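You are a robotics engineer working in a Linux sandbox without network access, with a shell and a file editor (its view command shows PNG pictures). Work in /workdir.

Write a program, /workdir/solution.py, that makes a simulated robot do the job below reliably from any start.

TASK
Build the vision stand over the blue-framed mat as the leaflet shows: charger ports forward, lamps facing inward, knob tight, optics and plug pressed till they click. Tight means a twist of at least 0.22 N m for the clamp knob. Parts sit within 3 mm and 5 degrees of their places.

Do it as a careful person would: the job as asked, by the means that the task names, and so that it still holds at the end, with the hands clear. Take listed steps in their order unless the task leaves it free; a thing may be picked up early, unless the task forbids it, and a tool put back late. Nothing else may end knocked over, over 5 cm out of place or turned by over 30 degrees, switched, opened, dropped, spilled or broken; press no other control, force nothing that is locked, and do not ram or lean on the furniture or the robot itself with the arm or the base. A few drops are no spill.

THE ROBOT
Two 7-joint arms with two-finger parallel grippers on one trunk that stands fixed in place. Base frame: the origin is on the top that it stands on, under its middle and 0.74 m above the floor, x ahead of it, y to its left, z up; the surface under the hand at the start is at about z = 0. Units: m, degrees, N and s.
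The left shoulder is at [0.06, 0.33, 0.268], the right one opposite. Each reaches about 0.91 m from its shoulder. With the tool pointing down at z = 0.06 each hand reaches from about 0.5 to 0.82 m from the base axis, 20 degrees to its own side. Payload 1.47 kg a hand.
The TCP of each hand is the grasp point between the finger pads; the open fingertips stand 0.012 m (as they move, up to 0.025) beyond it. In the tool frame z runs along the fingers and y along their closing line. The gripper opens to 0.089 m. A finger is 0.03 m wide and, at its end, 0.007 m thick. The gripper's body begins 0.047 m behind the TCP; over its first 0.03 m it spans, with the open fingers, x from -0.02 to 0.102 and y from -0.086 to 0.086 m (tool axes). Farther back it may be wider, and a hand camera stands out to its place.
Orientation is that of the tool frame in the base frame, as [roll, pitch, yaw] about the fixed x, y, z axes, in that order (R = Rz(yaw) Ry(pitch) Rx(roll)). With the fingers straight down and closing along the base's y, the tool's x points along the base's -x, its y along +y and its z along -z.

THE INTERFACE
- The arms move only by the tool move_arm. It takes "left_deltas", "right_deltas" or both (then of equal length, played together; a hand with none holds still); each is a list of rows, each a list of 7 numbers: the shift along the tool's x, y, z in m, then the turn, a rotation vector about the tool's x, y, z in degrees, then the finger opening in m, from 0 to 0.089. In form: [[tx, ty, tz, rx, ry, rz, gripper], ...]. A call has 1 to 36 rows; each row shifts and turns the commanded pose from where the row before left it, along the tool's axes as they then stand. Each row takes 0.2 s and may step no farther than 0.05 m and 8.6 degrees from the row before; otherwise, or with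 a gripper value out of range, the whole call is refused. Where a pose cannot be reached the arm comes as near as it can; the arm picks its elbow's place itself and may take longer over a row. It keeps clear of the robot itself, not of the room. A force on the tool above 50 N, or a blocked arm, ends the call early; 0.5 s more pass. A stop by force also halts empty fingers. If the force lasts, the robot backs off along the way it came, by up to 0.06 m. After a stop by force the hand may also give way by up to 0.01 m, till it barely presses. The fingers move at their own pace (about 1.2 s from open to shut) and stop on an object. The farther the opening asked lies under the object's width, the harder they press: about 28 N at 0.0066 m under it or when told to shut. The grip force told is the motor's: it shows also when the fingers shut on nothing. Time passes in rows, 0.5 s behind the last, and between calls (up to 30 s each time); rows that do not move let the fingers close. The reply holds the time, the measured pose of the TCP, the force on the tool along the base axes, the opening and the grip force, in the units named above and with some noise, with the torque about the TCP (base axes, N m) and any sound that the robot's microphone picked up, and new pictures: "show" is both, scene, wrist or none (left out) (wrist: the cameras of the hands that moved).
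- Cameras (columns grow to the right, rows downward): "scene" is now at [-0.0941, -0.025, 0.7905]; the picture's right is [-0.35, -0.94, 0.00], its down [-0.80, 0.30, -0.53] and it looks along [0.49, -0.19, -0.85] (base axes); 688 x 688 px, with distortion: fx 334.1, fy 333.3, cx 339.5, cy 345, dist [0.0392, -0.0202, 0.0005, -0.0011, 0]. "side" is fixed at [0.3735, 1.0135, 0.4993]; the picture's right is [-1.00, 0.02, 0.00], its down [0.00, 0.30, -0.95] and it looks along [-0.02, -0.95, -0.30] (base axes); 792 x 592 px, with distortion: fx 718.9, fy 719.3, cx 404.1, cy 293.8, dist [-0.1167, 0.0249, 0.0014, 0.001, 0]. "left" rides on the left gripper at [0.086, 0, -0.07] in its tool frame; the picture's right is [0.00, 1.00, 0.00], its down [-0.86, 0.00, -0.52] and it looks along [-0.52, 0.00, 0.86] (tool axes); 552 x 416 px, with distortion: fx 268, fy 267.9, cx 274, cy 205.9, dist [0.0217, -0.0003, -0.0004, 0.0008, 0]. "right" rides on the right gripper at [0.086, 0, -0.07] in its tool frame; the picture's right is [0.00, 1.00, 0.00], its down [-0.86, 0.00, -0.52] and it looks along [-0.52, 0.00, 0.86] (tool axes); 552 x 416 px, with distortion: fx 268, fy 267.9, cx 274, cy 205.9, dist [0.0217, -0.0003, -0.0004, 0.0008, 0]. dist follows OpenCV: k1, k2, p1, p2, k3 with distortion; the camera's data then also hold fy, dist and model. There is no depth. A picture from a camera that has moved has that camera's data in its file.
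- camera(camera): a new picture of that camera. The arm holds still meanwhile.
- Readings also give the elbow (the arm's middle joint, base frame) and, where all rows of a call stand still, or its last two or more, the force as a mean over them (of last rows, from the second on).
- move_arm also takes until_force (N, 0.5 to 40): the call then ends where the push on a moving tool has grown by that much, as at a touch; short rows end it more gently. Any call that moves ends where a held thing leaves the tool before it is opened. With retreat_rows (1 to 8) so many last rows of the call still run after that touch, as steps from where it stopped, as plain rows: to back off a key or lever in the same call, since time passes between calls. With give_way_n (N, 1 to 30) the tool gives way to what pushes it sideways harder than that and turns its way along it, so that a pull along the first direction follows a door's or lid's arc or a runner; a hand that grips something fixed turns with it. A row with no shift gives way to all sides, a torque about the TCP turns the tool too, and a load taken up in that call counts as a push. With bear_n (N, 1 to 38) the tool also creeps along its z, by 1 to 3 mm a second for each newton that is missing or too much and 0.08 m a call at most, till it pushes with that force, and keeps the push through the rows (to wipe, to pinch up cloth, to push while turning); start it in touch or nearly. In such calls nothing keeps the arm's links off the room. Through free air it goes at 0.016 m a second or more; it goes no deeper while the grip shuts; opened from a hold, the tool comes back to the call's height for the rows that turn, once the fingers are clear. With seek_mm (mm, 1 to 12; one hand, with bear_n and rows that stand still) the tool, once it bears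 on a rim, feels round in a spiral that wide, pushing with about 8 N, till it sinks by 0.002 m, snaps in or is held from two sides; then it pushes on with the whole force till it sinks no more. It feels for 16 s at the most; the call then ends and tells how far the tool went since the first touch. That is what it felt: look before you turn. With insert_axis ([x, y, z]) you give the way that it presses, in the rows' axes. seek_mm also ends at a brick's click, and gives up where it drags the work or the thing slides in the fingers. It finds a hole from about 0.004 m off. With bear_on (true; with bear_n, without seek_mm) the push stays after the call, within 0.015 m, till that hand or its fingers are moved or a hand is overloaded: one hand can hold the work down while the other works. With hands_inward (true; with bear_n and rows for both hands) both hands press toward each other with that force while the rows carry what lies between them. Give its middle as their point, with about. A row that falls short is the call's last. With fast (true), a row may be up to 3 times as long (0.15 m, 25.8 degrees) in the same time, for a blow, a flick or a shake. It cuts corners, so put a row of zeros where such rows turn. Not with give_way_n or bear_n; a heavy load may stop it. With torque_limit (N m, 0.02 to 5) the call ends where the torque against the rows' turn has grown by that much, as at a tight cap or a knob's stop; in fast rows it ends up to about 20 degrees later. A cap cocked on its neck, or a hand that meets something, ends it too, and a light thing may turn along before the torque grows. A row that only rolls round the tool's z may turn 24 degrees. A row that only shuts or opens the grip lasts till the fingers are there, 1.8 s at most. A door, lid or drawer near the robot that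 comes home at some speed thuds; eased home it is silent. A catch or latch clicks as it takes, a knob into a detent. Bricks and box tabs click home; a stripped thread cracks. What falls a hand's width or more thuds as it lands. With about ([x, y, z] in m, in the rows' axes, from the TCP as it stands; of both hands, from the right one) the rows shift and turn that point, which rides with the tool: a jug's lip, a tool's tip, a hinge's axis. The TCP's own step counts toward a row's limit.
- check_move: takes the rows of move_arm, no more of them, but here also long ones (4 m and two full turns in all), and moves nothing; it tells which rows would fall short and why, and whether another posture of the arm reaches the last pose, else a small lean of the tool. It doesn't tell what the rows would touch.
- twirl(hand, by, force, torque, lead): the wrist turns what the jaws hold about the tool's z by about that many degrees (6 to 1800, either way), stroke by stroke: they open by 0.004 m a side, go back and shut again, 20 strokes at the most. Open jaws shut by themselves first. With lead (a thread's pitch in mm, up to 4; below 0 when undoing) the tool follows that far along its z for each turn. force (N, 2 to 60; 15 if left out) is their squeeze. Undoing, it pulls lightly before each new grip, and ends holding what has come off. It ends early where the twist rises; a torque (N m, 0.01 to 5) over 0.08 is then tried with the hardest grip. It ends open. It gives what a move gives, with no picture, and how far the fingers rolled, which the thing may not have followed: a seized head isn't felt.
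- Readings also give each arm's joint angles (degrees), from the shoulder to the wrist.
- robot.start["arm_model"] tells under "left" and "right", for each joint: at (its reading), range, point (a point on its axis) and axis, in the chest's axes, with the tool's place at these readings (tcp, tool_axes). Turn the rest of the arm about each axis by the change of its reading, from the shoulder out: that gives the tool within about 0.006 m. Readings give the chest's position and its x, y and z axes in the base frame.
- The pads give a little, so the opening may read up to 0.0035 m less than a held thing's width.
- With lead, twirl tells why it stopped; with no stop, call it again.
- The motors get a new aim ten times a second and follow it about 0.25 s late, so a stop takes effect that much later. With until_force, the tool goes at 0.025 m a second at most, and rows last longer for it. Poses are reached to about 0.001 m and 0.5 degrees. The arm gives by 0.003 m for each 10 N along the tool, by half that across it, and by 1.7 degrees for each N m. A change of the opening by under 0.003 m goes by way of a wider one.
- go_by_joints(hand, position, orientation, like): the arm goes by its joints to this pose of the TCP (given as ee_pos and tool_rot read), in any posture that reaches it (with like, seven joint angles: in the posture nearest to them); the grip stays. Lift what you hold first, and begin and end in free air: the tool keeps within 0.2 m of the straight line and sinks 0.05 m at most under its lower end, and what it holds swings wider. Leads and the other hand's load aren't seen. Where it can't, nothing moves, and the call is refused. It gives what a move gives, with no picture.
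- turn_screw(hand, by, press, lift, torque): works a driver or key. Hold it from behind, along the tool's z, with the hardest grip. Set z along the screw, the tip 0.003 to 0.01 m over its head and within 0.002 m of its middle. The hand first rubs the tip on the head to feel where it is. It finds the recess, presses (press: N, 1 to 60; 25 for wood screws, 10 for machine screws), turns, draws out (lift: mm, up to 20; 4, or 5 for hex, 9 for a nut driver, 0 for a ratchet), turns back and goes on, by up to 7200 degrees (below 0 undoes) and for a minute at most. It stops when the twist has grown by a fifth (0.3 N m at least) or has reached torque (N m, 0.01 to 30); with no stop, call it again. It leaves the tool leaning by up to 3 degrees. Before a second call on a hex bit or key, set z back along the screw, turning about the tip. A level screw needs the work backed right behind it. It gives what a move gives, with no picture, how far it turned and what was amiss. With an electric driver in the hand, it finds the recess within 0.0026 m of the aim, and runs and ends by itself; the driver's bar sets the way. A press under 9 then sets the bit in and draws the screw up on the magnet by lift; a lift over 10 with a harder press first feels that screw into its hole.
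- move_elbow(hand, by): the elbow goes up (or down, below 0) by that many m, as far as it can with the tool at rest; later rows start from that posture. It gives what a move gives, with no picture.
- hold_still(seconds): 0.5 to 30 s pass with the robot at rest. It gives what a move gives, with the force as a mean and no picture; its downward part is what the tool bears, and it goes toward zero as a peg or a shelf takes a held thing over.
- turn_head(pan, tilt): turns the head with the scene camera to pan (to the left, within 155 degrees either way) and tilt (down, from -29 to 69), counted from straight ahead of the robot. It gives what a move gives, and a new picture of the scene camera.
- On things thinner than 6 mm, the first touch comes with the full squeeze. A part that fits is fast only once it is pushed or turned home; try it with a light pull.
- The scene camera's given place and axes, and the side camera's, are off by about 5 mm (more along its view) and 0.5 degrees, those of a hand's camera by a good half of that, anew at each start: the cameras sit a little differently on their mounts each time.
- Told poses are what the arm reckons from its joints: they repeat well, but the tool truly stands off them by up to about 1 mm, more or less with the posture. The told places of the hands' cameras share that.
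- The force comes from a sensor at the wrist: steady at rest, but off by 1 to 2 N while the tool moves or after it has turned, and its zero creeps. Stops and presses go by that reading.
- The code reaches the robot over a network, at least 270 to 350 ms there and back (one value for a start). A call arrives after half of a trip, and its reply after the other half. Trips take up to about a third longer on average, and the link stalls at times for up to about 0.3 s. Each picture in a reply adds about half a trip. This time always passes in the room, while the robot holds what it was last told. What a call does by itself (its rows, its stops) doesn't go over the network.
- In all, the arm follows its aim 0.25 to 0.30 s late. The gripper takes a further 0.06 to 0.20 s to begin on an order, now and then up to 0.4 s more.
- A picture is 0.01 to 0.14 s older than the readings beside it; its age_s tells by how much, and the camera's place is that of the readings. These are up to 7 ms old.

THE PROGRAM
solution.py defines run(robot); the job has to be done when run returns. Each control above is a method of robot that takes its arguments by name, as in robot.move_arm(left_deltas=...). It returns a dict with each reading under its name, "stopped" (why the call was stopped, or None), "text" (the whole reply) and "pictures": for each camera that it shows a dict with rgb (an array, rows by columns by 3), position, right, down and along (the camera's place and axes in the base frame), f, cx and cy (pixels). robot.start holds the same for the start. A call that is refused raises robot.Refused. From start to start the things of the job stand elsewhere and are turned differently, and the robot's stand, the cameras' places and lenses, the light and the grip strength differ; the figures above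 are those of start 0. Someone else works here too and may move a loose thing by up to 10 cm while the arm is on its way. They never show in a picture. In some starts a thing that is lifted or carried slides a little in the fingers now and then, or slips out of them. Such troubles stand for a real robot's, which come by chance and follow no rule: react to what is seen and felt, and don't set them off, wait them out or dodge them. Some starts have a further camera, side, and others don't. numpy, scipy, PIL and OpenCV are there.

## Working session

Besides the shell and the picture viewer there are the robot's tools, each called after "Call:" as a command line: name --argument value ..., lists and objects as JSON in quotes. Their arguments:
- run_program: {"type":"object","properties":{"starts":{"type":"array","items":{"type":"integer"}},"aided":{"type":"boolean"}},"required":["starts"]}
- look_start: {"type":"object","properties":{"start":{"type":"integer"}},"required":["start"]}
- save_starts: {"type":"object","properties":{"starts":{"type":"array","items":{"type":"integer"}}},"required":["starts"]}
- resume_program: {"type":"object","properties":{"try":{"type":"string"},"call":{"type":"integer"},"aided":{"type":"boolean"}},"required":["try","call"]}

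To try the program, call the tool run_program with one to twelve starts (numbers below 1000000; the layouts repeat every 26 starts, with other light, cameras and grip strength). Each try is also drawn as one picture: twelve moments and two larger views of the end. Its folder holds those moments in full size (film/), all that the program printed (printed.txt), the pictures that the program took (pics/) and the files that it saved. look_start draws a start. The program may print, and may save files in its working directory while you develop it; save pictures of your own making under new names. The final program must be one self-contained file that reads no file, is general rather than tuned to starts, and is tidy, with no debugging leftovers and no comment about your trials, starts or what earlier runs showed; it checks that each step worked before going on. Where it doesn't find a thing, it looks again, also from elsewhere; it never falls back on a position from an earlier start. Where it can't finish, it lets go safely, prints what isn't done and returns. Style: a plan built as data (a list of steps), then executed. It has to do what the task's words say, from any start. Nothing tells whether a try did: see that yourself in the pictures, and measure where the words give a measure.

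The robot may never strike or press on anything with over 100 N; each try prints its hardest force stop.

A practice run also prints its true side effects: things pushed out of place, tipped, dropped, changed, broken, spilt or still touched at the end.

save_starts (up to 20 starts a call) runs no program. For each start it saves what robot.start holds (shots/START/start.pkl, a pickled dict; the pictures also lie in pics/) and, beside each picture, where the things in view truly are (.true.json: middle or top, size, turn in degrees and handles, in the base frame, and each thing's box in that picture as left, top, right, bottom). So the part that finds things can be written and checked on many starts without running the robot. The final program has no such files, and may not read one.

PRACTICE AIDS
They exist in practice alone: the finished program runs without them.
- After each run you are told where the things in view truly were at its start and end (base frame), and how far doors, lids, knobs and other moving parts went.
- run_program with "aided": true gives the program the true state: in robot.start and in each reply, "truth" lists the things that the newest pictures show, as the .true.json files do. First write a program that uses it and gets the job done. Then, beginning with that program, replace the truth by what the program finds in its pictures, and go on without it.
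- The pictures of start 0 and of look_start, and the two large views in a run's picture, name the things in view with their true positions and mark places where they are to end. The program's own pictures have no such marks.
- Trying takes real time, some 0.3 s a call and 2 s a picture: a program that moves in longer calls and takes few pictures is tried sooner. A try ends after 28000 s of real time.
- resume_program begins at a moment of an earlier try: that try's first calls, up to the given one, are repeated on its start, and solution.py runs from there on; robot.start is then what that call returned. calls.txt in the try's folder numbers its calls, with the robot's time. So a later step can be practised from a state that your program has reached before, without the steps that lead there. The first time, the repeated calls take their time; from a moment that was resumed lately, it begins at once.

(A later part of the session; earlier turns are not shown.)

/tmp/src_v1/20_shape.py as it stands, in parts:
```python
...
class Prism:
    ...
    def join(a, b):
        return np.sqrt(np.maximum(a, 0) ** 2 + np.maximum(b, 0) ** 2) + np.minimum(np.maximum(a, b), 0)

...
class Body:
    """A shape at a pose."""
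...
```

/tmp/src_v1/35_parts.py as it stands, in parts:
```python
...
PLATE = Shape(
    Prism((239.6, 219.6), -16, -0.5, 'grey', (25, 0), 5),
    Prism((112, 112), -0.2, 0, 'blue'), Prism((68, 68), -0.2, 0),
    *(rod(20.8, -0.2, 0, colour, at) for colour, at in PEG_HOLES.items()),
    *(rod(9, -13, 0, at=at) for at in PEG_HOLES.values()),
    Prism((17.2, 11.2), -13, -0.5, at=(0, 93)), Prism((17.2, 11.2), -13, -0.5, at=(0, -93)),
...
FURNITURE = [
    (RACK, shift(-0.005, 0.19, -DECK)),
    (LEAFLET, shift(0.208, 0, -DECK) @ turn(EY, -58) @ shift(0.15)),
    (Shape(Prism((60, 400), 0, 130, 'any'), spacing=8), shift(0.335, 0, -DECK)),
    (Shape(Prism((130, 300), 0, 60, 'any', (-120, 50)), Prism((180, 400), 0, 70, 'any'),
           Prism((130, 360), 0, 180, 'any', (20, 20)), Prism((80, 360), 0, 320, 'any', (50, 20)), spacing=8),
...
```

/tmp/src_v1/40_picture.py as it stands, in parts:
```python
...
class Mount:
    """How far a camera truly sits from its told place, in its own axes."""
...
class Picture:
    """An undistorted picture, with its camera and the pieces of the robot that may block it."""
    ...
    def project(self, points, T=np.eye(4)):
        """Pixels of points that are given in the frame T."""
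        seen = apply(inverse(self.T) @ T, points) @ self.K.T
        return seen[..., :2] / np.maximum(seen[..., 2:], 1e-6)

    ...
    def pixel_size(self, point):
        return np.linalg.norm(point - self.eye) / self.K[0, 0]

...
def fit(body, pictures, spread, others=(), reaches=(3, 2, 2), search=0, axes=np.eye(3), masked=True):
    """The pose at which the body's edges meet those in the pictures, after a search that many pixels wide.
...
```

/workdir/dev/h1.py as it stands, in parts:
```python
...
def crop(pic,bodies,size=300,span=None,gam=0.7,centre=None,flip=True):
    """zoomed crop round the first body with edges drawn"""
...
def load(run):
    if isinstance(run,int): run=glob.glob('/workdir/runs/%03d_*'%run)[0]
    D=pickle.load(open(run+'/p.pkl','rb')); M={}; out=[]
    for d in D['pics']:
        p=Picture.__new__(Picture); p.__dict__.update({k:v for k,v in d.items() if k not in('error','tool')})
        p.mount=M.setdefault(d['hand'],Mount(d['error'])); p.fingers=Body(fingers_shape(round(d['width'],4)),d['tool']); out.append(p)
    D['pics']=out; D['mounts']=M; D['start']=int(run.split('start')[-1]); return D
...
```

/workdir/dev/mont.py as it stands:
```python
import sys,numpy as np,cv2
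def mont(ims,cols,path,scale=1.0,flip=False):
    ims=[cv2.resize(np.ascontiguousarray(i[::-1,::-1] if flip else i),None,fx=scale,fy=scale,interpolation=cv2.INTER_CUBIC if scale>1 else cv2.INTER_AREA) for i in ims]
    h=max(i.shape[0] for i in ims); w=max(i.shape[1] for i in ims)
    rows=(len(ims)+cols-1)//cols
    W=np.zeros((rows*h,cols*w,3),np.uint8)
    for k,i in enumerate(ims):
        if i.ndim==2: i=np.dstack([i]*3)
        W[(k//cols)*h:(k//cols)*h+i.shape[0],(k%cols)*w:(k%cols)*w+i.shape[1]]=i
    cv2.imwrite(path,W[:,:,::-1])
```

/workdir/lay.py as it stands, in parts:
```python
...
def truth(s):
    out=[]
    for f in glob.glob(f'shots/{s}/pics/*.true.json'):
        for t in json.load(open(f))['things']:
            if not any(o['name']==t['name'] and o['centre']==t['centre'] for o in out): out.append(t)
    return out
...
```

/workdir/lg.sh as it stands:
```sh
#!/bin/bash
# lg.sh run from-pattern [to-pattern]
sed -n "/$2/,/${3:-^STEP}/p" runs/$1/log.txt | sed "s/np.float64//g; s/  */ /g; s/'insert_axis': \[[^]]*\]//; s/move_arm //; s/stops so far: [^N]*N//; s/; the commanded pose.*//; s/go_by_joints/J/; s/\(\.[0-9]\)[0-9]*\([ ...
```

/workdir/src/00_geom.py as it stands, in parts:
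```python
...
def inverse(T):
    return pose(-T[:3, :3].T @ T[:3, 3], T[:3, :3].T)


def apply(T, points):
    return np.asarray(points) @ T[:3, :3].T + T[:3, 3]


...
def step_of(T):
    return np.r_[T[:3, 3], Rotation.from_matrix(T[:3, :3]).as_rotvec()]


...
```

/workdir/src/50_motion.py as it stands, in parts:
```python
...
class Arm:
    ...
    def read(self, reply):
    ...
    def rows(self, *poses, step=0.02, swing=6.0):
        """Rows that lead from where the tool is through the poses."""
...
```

```bash
cd /workdir && W=260 ./lg.sh 019_start10 "STEP part nest" "STEP charger 2.8" | grep -v "^ #.* J " | cut -c1-260 | head -70
```

```text
STEP part nest 1.8 left 0 Grasp 15 270 [ 0. 0. -2.] Seat 0 0 0
 #176 l 1r {'show': 'wrist'} t 551.1 p [ 321.7 -272.7 228.8] F [-0.2 0.9 2.7] M [-0.1 -0.12 0.03] w 76.0 0.0 
recheck part nest [0. 0.43] 0.34 [ 245.88 -286.76 7.31] ('TRUE', [0.247, -0.288, 0.008], -163.0, 0, [0.0, 0.016])
TROUBLE the part nest lies otherwise than it seemed to
STEP part nest 2.0 left 0 Grasp -15 90 [ 0. 0. -2.] Seat 0 0 0
 #178 l 1r {'show': 'wrist'} t 558.2 p [ 314.1 -265.8 229.5] F [-1.4 1.6 4.1] M [-0.07 -0.15 0.02] w 76.0 0.1 
recheck part nest [0. 0.08] 0.54 [ 246.42 -287.25 7.28] ('TRUE', [0.247, -0.288, 0.008], -163.0, 0, [0.0, 0.016])
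TROUBLE the part nest lies otherwise than it seemed to
STEP part nest 1.8 left 0 Grasp 15 270 [ 0. 0. -2.] Seat 0 0 0
 #180 l 1r {'show': 'wrist'} t 564.9 p [ 322.5 -272.2 228.4] F [-0.7 0.3 2.6] M [-0.01 -0.2 0.01] w 76.0 0.1 
recheck part nest [0. 0.02] 0.33 [ 245.62 -286.73 6.89] ('TRUE', [0.247, -0.288, 0.008], -163.0, 0, [0.0, 0.016])
 #181 l 17r t 570.3 p [ 259.9 -284.2 68.1] F [-0.4 0.9 2.6] M [-0.1 -0.16 0.03] w 76.0 0.1 
 #182 l 1r {'show': 'wrist'} t 571.7 p [ 259.9 -284.3 68.3] F [-0.1 1.2 2.9] M [-0.13 -0.11 0.04] w 76.0 0.1 
recheck part nest [0. 0.17] 0.52 [ 246.81 -287.65 7.16] ('TRUE', [0.247, -0.288, 0.008], -163.0, 0, [0.0, 0.016])
 #183 l 34r {'until_force': 5} t 577.8 p [ 249.2 -286.4 56.2] F [-1.2 0.3 2.3] M [-0.14 -0.18 -0.06] w 76.0 0.0 left hand out of reach, approached as far as the arm can: row 19 (row 19: joint 7 at its end (1 is at the shoulder); short by 0.001 m and 5.0 degree
short [ 0.03 73.44]
TROUBLE the fingers did not get round the part nest
 #184 l 35r t 579.3 p [ 249. -286.3 57.4] F [-1.1 0.1 2.5] M [-0.11 -0.16 -0.05] w 76.0 0.1 left hand out of reach, approached as far as the arm can: row 1 (row 1: the arm would meet the other arm; short by 0.009 m and 0.0 degrees)
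 #192 r 1r {'show': 'wrist'} t 604.7 p [ 215.9 -271.3 238.6] F [0.6 0.1 0. ] M [-0.02 0.08 -0.01] w 88.8 0.1 
 #194 r 1r {'show': 'wrist'} t 612.2 p [ 242.6 -370. 226.2] F [0.7 0.3 0.2] M [-0.05 0.1 -0.02] w 88.8 0.0 
 #196 r 1r {'show': 'wrist'} t 616.2 p [ 319.9 -327.2 226. ] F [0.4 0. 0.4] M [-0.01 0.05 -0.02] w 88.8 0.0 
 #198 r 1r {'show': 'wrist'} t 620.6 p [ 285.9 -215.4 225.9] F [0.6 0.3 0.3] M [-0.05 0.08 -0.01] w 88.8 0.1 
study part nest 4 [(0.83)] [0. 0.18] 0 [ 246.36 -288.68 7.39] ('TRUE', [0.247, -0.288, 0.008], -163.0, 0, [0.0, 0.016])
STEP part nest 1.8 left 0 Grasp -15 90 [ 0. 0. -2.] Seat 0 0 0
 #206 l 1r {'show': 'wrist'} t 643.5 p [ 322.3 -272.7 229. ] F [ 0. -1.7 -3.8] M [ 0.2 0.14 -0.06] w 76.0 0.2 
recheck part nest [0. 0.13] 0.76 [ 246.41 -287.75 7.41] ('TRUE', [0.247, -0.288, 0.008], -163.0, 0, [0.0, 0.016])
 #207 l 17r t 648.8 p [ 259.1 -284.2 68.1] F [ 0.2 -1.3 -4. ] M [ 0.14 0.17 -0.04] w 76.0 0.0 
 #208 l 1r {'show': 'wrist'} t 650.0 p [ 259. -284.1 69. ] F [-0.1 -1.5 -4.2] M [ 0.16 0.15 -0.05] w 76.0 0.1 
recheck part nest [0. 0.08] 0.86 [ 245.65 -288.52 7.51] ('TRUE', [0.247, -0.288, 0.008], -163.0, 0, [0.0, 0.016])
 #209 l 34r {'until_force': 5} t 656.7 p [ 248.5 -287.9 58. ] F [-0.7 0.4 0.5] M [-0.07 -0.1 -0.02] w 76.0 0.0 left hand out of reach, approached as far as the arm can: row 18 (row 18: the arm would meet the other arm; short by 0.001 m and 6.0 degrees)
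short [ 0.03 78.24]
TROUBLE the fingers did not get round the part nest
 #210 l 32r t 658.0 p [ 248.6 -287.9 58. ] F [-0.5 0.4 0.5] M [-0.07 -0.08 -0.02] w 76.0 0.1 left hand out of reach, approached as far as the arm can: row 1 (row 1: the arm would meet the other arm; short by 0.01 m and 0.0 degrees)
 #217 r 1r {'show': 'wrist'} t 679.5 p [ 214.4 -271.8 238.8] F [0.5 0.3 0.3] M [-0.05 0.06 0. ] w 88.8 0.2 
 #219 r 1r {'show': 'wrist'} t 687.1 p [ 241.3 -371.3 226.5] F [0.5 0.3 0.2] M [-0.06 0.07 -0.02] w 88.8 0.1 
 #221 r 1r {'show': 'wrist'} t 691.2 p [ 318.6 -327.7 226.1] F [0.7 0.3 0.7] M [-0.05 0.09 -0.02] w 88.8 0.1 
 #223 r 1r {'show': 'wrist'} t 695.6 p [ 285. -216.2 226.4] F [0.4 0.4 0.3] M [-0.08 0.04 -0.01] w 88.8 0.1 
study part nest 4 [(0.84)] [0. 0.22] 0 [ 246.26 -288.65 7.38] ('TRUE', [0.247, -0.288, 0.008], -163.0, 0, [0.0, 0.016])
STEP part nest 1.8 left 0 Grasp -15 90 [ 0. 0. -2.] Seat 0 0 0
 #231 l 1r {'show': 'wrist'} t 719.9 p [ 322.2 -272.2 228.2] F [-0.1 0. -0.1] M [-0.01 0. 0.01] w 76.0 0.1 
recheck part nest [0. 0.27] 0.75 [ 246.35 -287.61 7.41] ('TRUE', [0.247, -0.288, 0.008], -163.0, 0, [0.0, 0.016])
 #232 l 17r t 725.1 p [ 259.4 -284.8 69.6] F [ 0. -0.2 0.1] M [ 0.03 -0.01 0. ] w 76.0 0.0 
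 #233 l 1r {'show': 'wrist'} t 726.5 p [ 259.2 -284.8 69.3] F [ 0.1 0.1 -0.3] M [-0.01 0.02 0. ] w 76.0 0.1 
recheck part nest [0. 0.04] 0.82 [ 245.33 -288.6 7.47] ('TRUE', [0.247, -0.288, 0.008], -163.0, 0, [0.0, 0.016])
 #234 l 9r {'until_force': 5} t 730.2 p [ 252.2 -287. 29.5] F [-0.3 -0.1 0. ] M [ 0. -0.05 0.01] w 76.0 0.1 
short [0. 0.19]
 #235 l 3r t 732.5 p [ 252. -286.8 29.5] F [ 0. 0.1 -0.1] M [-0.02 0.01 0.01] w 62.0 26.1 
width 0.0
 #236 l 3r {'until_force': 15} t 734.2 p [ 251.8 -286.5 44.2] F [ 0.1 -0.3 -0.2] M [ 0.04 0.01 -0.03] w 62.0 25.9 
 #237 l 18r t 739.0 p [ 323.6 -272.9 229.2] F [-0.3 -0.1 -0.2] M [ 0.02 -0.05 -0.01] w 62.0 26.1 
 #239 l 11r t 746.3 p [ 333.9 -110.9 73.1] F [-0.4 0. 0.4] M [-0.03 -0.05 -0.02] w 62.0 25.6 
 #240 l 1r {'show': 'wrist'} t 747.6 p [ 333.9 -111.3 73. ] F [-0.5 0.4 0.4] M [-0.08 -0.07 -0.02] w 62.0 25.6 
held (array([-0.07, 0.29, -0.66]), (0.4), (0.65)) (array([-2.92, 0.2 , 2.78]), (-2.3), (0.67)) ('TRUE', array([ 1.3, -0.5, -0.2]), 0) 
host [ 0.3 -0.23 0.3 -0.01 -0.06 -0.06] 0.9
 #241 l 5r t 750.4 p [ 335. -110.4 55.8] F [-0.7 0.3 0.3] M [-0.07 -0.09 -0.03] w 62.0 25.4 
 #242 l 10r {'until_force': 4} t 752.8 p [ 335. -110.8 49.9] F [-0.1 0.6 0.1] M [0.04 0.05 0. ] w 62.0 26.1 stopped in row 7 (left hand): the force on the tool changed by as much as was asked
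short [-0.02 -0.13 3.67]
 #243 l 5r {'bear_n': 9, 'seek_mm': 4, } t 759.8 p [ 335.2 -110.3 45.8] F [-0.4 0.6 0.9] M [-0.05 -0.03 0. ] w 62.0 26.1 the left tool went since the first touch: [0.0002, 0.0007, -0.004] stopped in row 5 (left hand): it sank and bears again, or is held from t
short [ 0.18 0.37 -0.43]
 #244 l 3r t 762.0 p [ 335.3 -110.3 45.7] F [0.1 0.2 0. ] M [-0.03 0.02 0. ] w 76.5 0.0 
 #245 l 3r t 763.6 p [ 335. -109.4 90.2] F [ 0. -0.1 -0.3] M [0.03 0.01 0. ] w 76.5 0.0 
 #246 l 1r {'show': 'wrist'} t 765.0 p [ 335.2 -110. 90.8] F [ 0. -0.2 0.1] M [0.03 0. 0. ] w 76.5 0.1 
 #247 l 11r t 768.7 p [ 334.6 -110.5 226.7] F [-0.3 -0.1 0. ] M [ 0.02 -0.05 -0.02] w 76.5 0.0 
seated [ 0.22 1.28 -1.51 0.02 -0.06 -0.1 ] 0.61 True [ 334.47 -105.01 25.04] ('TRUE', [0.335, -0.105, 0.024], 90.0, 0, [0.016, 0.032]) 
 #252 r 1r {'show': 'wrist'} t 782.4 p [ 336.6 -426.7 234.3] F [0.5 0.4 0.3] M [-0.07 0.08 -0.02] w 88.8 0.1 
 #254 r 1r {'show': 'wrist'} t 786.5 p [ 334.2 -310.1 233.8] F [0.5 0.3 0.5] M [-0.07 0.07 -0.02] w 88.8 0.0 
 #256 r 1r {'show': 'wrist'} t 790.6 p [ 247. -292.8 234.2] F [0.4 0.3 0.5] M [-0.06 0.06 -0.02] w 88.8 0.2 
 #258 r 1r {'show': 'wrist'} t 797.7 p [ 219.8 -430. 233.3] F [0.5 0.4 0.5] M [-0.07 0.08 -0.02] w 88.8 0.1 
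study charger 4 [(0.55)] [0. 0.32] 0 [ 275.92 -370.22 15.33] ('TRUE', [0.277, -0.37, 0.015], 1.0, 0, [0.0, 0.03])
STEP charger 1.6 left 0 Grasp 15 0 [0. 0. 0.] Seat 0 0 0
```

```bash
cd /workdir && W=400 ./lg.sh 019_start0 "STEP lens 9.2" "STEP lens 12" | head -40
```

```text
STEP lens 9.2 right 0 Grasp -30 120 [2.5 0. 8. ] Spare None 0 0
 #425 J r REFUSED [-60.86 -48.7 -9.06 169.42 5.48 86.37 23.45] it found no way there; nothing moved
 #425 r 13r t 1398.2 p [ 142.5 -411.3 144.2] F [0.2 0. 0. ] M [0. 0.03 0.01] w 72.4 0.1 right hand out of reach, approached as far as the arm can: row 13 (row 13: the arm would meet the robot's body; short by 0.006 m and 2.0 degrees)
TROUBLE the right arm fell short: out of reach
STEP lens 10.7 right 0 Grasp -30 120 [2.5 0. 8. ] Spare None 0 0
 #426 J r REFUSED [-49.23 -51.15 -21.26 169.49 -1.37 86.04 31.67] it found no way there; nothing moved
 #426 r 3r t 1409.0 p [ 141.5 -411.4 146.3] F [0.1 0.2 0.1] M [-0.02 0.02 0.01] w 72.4 0.1 right hand out of reach, approached as far as the arm can: row 1 (row 1: the arm would meet the robot's body; short by 0.004 m and 0.0 degrees)
TROUBLE the right arm fell short: out of reach
STEP lens 12.2 right 0 Grasp -30 120 [2.5 0. 8. ] Spare None 0 0
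```

```bash
cd /workdir && cat runs/019_start0/printed.txt | tail -3; cat runs/019_start10/printed.txt | tail -2; cat dev/t_find.py dev/t_gr.py; python3 -c "import numpy,scipy,cv2,sys;print(numpy.__version__,scipy.__version__,cv2.__version__,sys.version, cv2.getNumThreads())"; ls runs | tail -30; df -h /workdir | tail -1
```

```text
While fitting the lens: the right arm fell short: out of reach.
ALL DONE
1939 928 04:56:51
ALL DONE
1859 971 04:55:30
exec(open('dev/h1.py').read())
for s in sys.argv[1:]:
    D=load(f'runs/013_start{s}' if s!='2' else 'runs/012_start2'); B=bench(D); P=B.table_points(); O=B.bodies(); t0=time.time()
    F=find_parts(KIT,D['pics'],P,O); out=[]
    pickle.dump([(p.kind.name,p.T,p.rating) for p in F],open(f'/tmp/found{s}.pkl','wb'))
    for k in dict.fromkeys(KIT):
        f=[p for p in F if p.kind is k]
        if len(f)<KIT.count(k): out.append(k.name.upper()+' MISSING')
        for p in f:
            m=miss(p,int(s))
            if m[0]>3.5 or abs(m[1])>8 or abs(m[2])>4 or p.rating<0.45: out.append('%s %.2f %.0f/%.0f/%.0f'%(k.name,p.rating,*m))
    print(s,'%.0fs'%(time.time()-t0),*out,sep=' | ',flush=True)
exec(open('dev/h1.py').read())
K={k.name:k for k in KIT}
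log=lambda *a:None
for s in sys.argv[2:]:
    D=load(f'runs/013_start{s}' if s!='2' else 'runs/012_start2'); B=bench(D); B.__class__=Builder; P=B.table_points()
    B.loose=[Part(K[n].shape,T,K[n],1,(),True) for n,T,r in pickle.load(open(f'/tmp/found{s}.pkl','rb'))]
    B.things=find_clutter(D['pics'],P); B.handicaps={a:0 for a in B.arms}
    for a in B.arms: a.q=REST.copy(); a.waiting=a.spheres(a.q)[0]
    for st in PLAN[:int(sys.argv[1])]:
      for _ in range(4):
        t0=time.time()
        try: m=B.choose(st,[])
        except Trouble as e: print(s,e,'%.1fs'%(time.time()-t0)); m=None; break
        p=m.source.part
        if m.cost>4.5 or time.time()-t0>8: print(s,p.kind.name,round(p.tilt),'%.1fs'%(time.time()-t0),'%.1f'%m.cost,m.arm.name,m.flip,type(m.take).__name__,m.take.pitch,m.give.azimuth,OFFSETS[m.index][::2]*1e3,m.source.opening(m.take,m.index),type(m.target).__name__,getattr(m.target,'lift',None),round(m.target.part.tilt),flush=True)
        B.forget(p)
        if isinstance(m.target,Seat): break
        B.loose.append(m.target.part); B.set_aside.add(p.kind)
      B.built[st]=Part(st.kind.shape,st.goal(B.host(st)),st.kind)
2.3.5 1.16.1 4.12.0 3.13.15 (main, Aug  5 2026, 12:25:43) [GCC 15.3.0] 2
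013_start1
013_start12
013_start14
013_start17
013_start20
013_start22
013_start4
013_start5
013_start6
013_start7
013_start9
014_start11
014_start16
014_start3
015_start3
016_start3
017_start11
018_start3
019_start0
019_start1
019_start10
019_start14
019_start16
019_start17
019_start2
019_start4
019_start5
019_start7
019_start8
019_start9
/dev/vda        252G  2.9G   79G   4% /
```

```bash
cd /workdir && export OMP_NUM_THREADS=1 OPENBLAS_NUM_THREADS=1 && cat > dev/prof.py <<'E'
import cProfile,pstats,sys,resource
f=sys.argv.pop(1); pr=cProfile.Profile(); pr.enable()
exec(open(f).read())
pr.disable(); print('maxrss',resource.getrusage(0).ru_maxrss/1e3)
st=pstats.Stats(pr); rows=sorted(((v[3],v[2],v[0],k[2],k[0].split('/')[-1]) for k,v in st.stats.items()),reverse=True)
print(' | '.join('%s %.1f/%.1f n%d'%(r[3][:28],r[0],r[1],r[2]) for r in rows[:48] if r[3] not in('<module>','<built-in method builtins.exec>')))
E
(python3 dev/prof.py dev/t_find.py 0 > /tmp/a.txt &  python3 dev/prof.py dev/t_gr.py 17 1 > /tmp/b.txt; wait); cat /tmp/a.txt /tmp/b.txt
```

```text
0 | 61s
maxrss 416.1
find_parts 61.1/0.0 n1 | guess 61.1/0.0 n161 | sightings 61.1/0.1 n30 | settle 18.2/0.0 n131 | distance 15.1/1.2 n102144 | fit 14.6/0.1 n292 | __init__ 12.7/0.4 n4656 | <built-in method builtins.an 12.6/0.0 n12622 | distance 12.4/4.2 n479099 | supports 12.3/0.0 n10674 | <genexpr> 12.3/0.2 n90042 | distance 12.1/0.1 n87084 | colour_spots 10.3/0.0 n60 | match 9.9/2.8 n2169 | agreement 9.7/1.1 n60 | scores 9.7/0.0 n2007 | edges 9.0/0.6 n7216 | hides 8.2/2.3 n63232 | join 7.6/7.6 n958198 | __init__ 6.2/0.1 n16 | <method 'reduce' of 'numpy.u 4.8/4.8 n589964 | shows 4.7/0.5 n11901 | lookup 4.6/3.2 n16432 | __get__ 4.4/0.0 n141 | outline 4.4/0.1 n2560 | climb 4.1/0.2 n195 | hides 4.0/0.1 n50896 | edges_along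 3.9/0.9 n4656 | flanks 3.2/1.7 n17906 | best_views 3.1/0.0 n782 | <genexpr> 2.9/0.0 n3791 | <warpPerspective> 2.8/2.8 n1260 | rated 2.6/0.0 n162 | inverse 2.3/1.1 n239257 | colours 2.3/0.2 n18 | __getitem__ 2.3/1.6 n158886 | moveaxis 2.1/0.6 n143152 | edge_support 2.1/0.0 n162 | sweep 1.9/0.3 n162 | slopes 1.9/0.0 n810 | solve 1.8/0.2 n648 | <method 'max' of 'numpy.ndar 1.7/0.1 n132373 | _amax 1.6/0.0 n132373 | pose 1.5/0.5 n290675 | <lambda> 1.5/0.0 n4536 | <genexpr> 1.4/0.5 n18624 | project 1.3/0.5 n48373
1 black peg 90 12.4s 14.4 right 0 Grasp 60 0 [-5.  0.] 0.023 Spare None 0
1 charger 0 3.5s 4.7 left 0 Grasp -30 180 [ 0. -6.] 0.066 Seat 0 0
maxrss 483.444
choose 46.4/0.0 n18 | move_of 46.2/0.0 n18 | <built-in method builtins.ne 39.3/0.0 n161 | <genexpr> 39.3/0.0 n37 | choose_move 39.2/0.2 n19 | crowding 22.3/0.0 n1333 | clearance 22.1/2.4 n17556 | tightness 18.6/0.3 n1341 | distance 15.3/1.0 n50040 | reaches 14.6/0.0 n8420 | access 14.5/0.0 n283 | gives 13.6/0.2 n83212 | __get__ 13.4/0.0 n904 | distance 13.4/0.1 n37537 | distance 13.4/3.9 n265802 | postures 10.8/0.1 n721 | hands 10.1/0.1 n23821 | join 8.8/8.8 n531604 | spares 6.9/0.2 n18 | limb_slack 6.3/0.1 n1224 | trace 5.7/0.0 n815 | __init__ 5.0/0.0 n16 | looseness 4.1/0.0 n123 | clutter 4.1/3.6 n92 | follow 4.1/0.6 n3072 | find_clutter 4.0/0.0 n1 | agreement 4.0/0.1 n10 | distance 3.9/3.7 n1224 | sequel 3.9/0.0 n58 | onward 3.9/0.0 n2 | outline 3.7/0.0 n2560 | hides 3.1/0.7 n7698 | paths 3.0/0.0 n168 | distance 3.0/2.9 n1644 | <built-in method builtins.al 2.9/0.0 n558 | <genexpr> 2.9/0.0 n5812 | edges 2.9/0.2 n2560 | cloud 2.8/0.0 n83 | <method 'reduce' of 'numpy.u 2.8/2.8 n312247 | clutter 2.7/0.0 n56 | gripper_points 2.6/0.0 n30 | colours 2.2/0.2 n18 | apply 1.9/1.9 n69620 | frames 1.8/0.5 n14788 | gaps 1.7/1.6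 n2448 | creases 1.3/0.0 n83 | moveaxis 1.3/0.4 n93761
```

```bash
cd /workdir && cat dev/t_leaf.py; cat lay.py; python3 -c "
import lay
for t in lay.truth(16): print({k:v for k,v in t.items() if k in('name','centre','size','yaw','tilt','foot_top_z')})" | grep -vE "peg|lamp|nest|charger|column|camera|clamp|ring|lens|plug"; ls shots/16/pics shots/3/pics; ls shots/*/pics/*side.png | wc -l
```

```text
exec(open('dev/h1.py').read())
best=[]
for r in ['runs/014_start3','runs/014_start11','runs/011_start3','runs/011_start8','runs/011_start10']:
    D=load(r); T=D['plate']@FURNITURE[1][1]@turn(EZ,-90)
    for p in D['pics']: best.append((p,T))
ims=[]
for cx in (-150,-50,50,150):
    c=np.array([cx,-45,0])*1e-3; pts=c+np.array([[a,b,0] for a in(-.05,0,.05) for b in(-.08,0,.05)])
    def q(o):
        p,T=o; w=apply(T,c); return p.shows(apply(T,pts)).mean()**3*(unit(p.eye-w)@T[:3,2])**.5/((w-p.eye)@p.T[:3,2]).clip(0.02)
    p,T=max(best,key=lambda o:np.nan_to_num(q(o))); ims.append(ortho(p,T,(cx-55,cx+55),(-140,10),0.3,0))
mont(ims,4,'pics/a.png')
import json,glob,pickle
import numpy as np
def truth(s):
    out=[]
    for f in glob.glob(f'shots/{s}/pics/*.true.json'):
        for t in json.load(open(f))['things']:
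            if not any(o['name']==t['name'] and o['centre']==t['centre'] for o in out): out.append(t)
    return out
if __name__=='__main__':
    import collections
    D=collections.defaultdict(list)
    for s in range(26):
        T=truth(s)
        d=pickle.load(open(f'shots/{s}/start.pkl','rb'))
        print(s,len(T),d['left_ee_pos'],d['right_ee_pos'],d['head pan, tilt'],[ (t['name'],t['tilt']) for t in T if t.get('tilt',0)])
        for t in T: D[t['name']].append(t['centre']+[t['yaw']]+t['size'])
    for k,v in D.items():
        v=np.array(v); print(k,len(v),v.min(0),v.max(0))
shots/16/pics:
000_left.json
000_left.png
000_left.true.json
000_right.json
000_right.png
000_right.true.json
000_scene.json
000_scene.png
000_scene.true.json
000_side.json
000_side.png
000_side.true.json

shots/3/pics:
000_left.json
000_left.png
000_left.true.json
000_right.json
000_right.png
000_right.true.json
000_scene.json
000_scene.png
000_scene.true.json
000_side.json
000_side.png
000_side.true.json
26
```

```bash
cd /workdir && export OMP_NUM_THREADS=1 && cat > dev/t_leaf2.py <<'E'
exec(open('dev/h1.py').read())
ims=[]
for s,r in ((16,'runs/019_start16'),(0,'runs/019_start0'),(10,'runs/019_start10')):
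    D=pickle.load(open(r+'/p.pkl','rb')); S=pickle.load(open(f'shots/{s}/start.pkl','rb'))
    p=Picture(S['pictures']['side'],Mount())
    F=[Body(sh,D['plate']@T) for sh,T in FURNITURE]
    ims.append(crop(p,F[1:3]+[Body(PLATE,D['plate'])],520,0.25,flip=False,centre=apply(D['plate'],(0.25,0.1,0.13))))
mont(ims,3,'pics/a.png')
E
python3 dev/t_leaf2.py
```

```text
(no output)
```

View /workdir/pics/a.png

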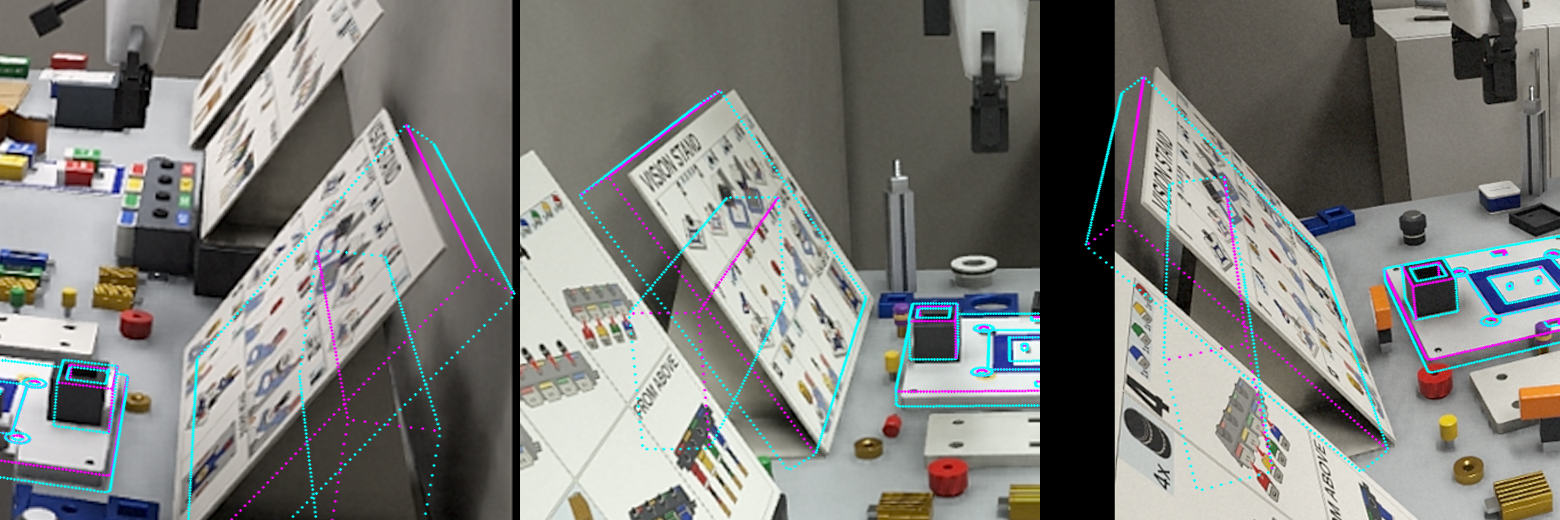

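```bash
cd /workdir && export OMP_NUM_THREADS=1 && cat > dev/t_leaf3.py <<'E'
exec(open('dev/h1.py').read())
from scipy.optimize import least_squares
obs={16:[((1,1),(385,110)),((1,-1),(445,242)),((0,1),(185,345))],0:[((1,-1),(213,90)),((1,1),(109,166)),((0,1),(310,452)),((0,-1),(352,300))],10:[((1,-1),(117,67)),((1,1),(102,204)),((0,1),(355,440))]}
data=[]
for s in obs:
    D=pickle.load(open(f'runs/019_start{s}/p.pkl','rb')); S=pickle.load(open(f'shots/{s}/start.pkl','rb'))
    p=Picture(S['pictures']['side'],Mount()); c3=apply(D['plate'],(0.25,0.1,0.13)); c=p.project(c3); k=520/(2*0.25/p.pixel_size(c3))
    T=fit(Body(PLATE,D['plate']),[p],(8,3,8,.2,.2,.2),search=10)
    print(s,step_of(inverse(D['plate'])@T)*1e3)
    data.append((p,T,[(a,(np.array(u)-260)/k+c) for a,u in obs[s]]))
def res(x):
    return np.concatenate([p.project(np.array([x[0]+a[0]*x[2]*np.cos(np.radians(x[1])),x[4]+a[1]*x[3]/2,-16+a[0]*x[2]*np.sin(np.radians(x[1]))])*1e-3,T)-u for p,T,o in data for a,u in o])
r=least_squares(res,[208,58,300,424,0]); print(r.x,r.fun)
E
python3 dev/t_leaf3.py
```

```text
16 [-7.15  1.65  2.32  3.62  1.17  0.97]
0 [-4.06 -1.51 -5.01 -1.84  5.38  2.95]
10 [-2.43 -1.92  0.65 -2.74  4.62  2.8 ]
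[202.11  60.12 304.62 411.29  -0.26] [-0.12  0.42 -0.16  1.95 -0.95  5.31 -0.9  -1.12  0.44  3.3  -0.84  2.39  0.63  1.81 -1.72  0.78  0.73 -3.3   0.65  2.02]
```

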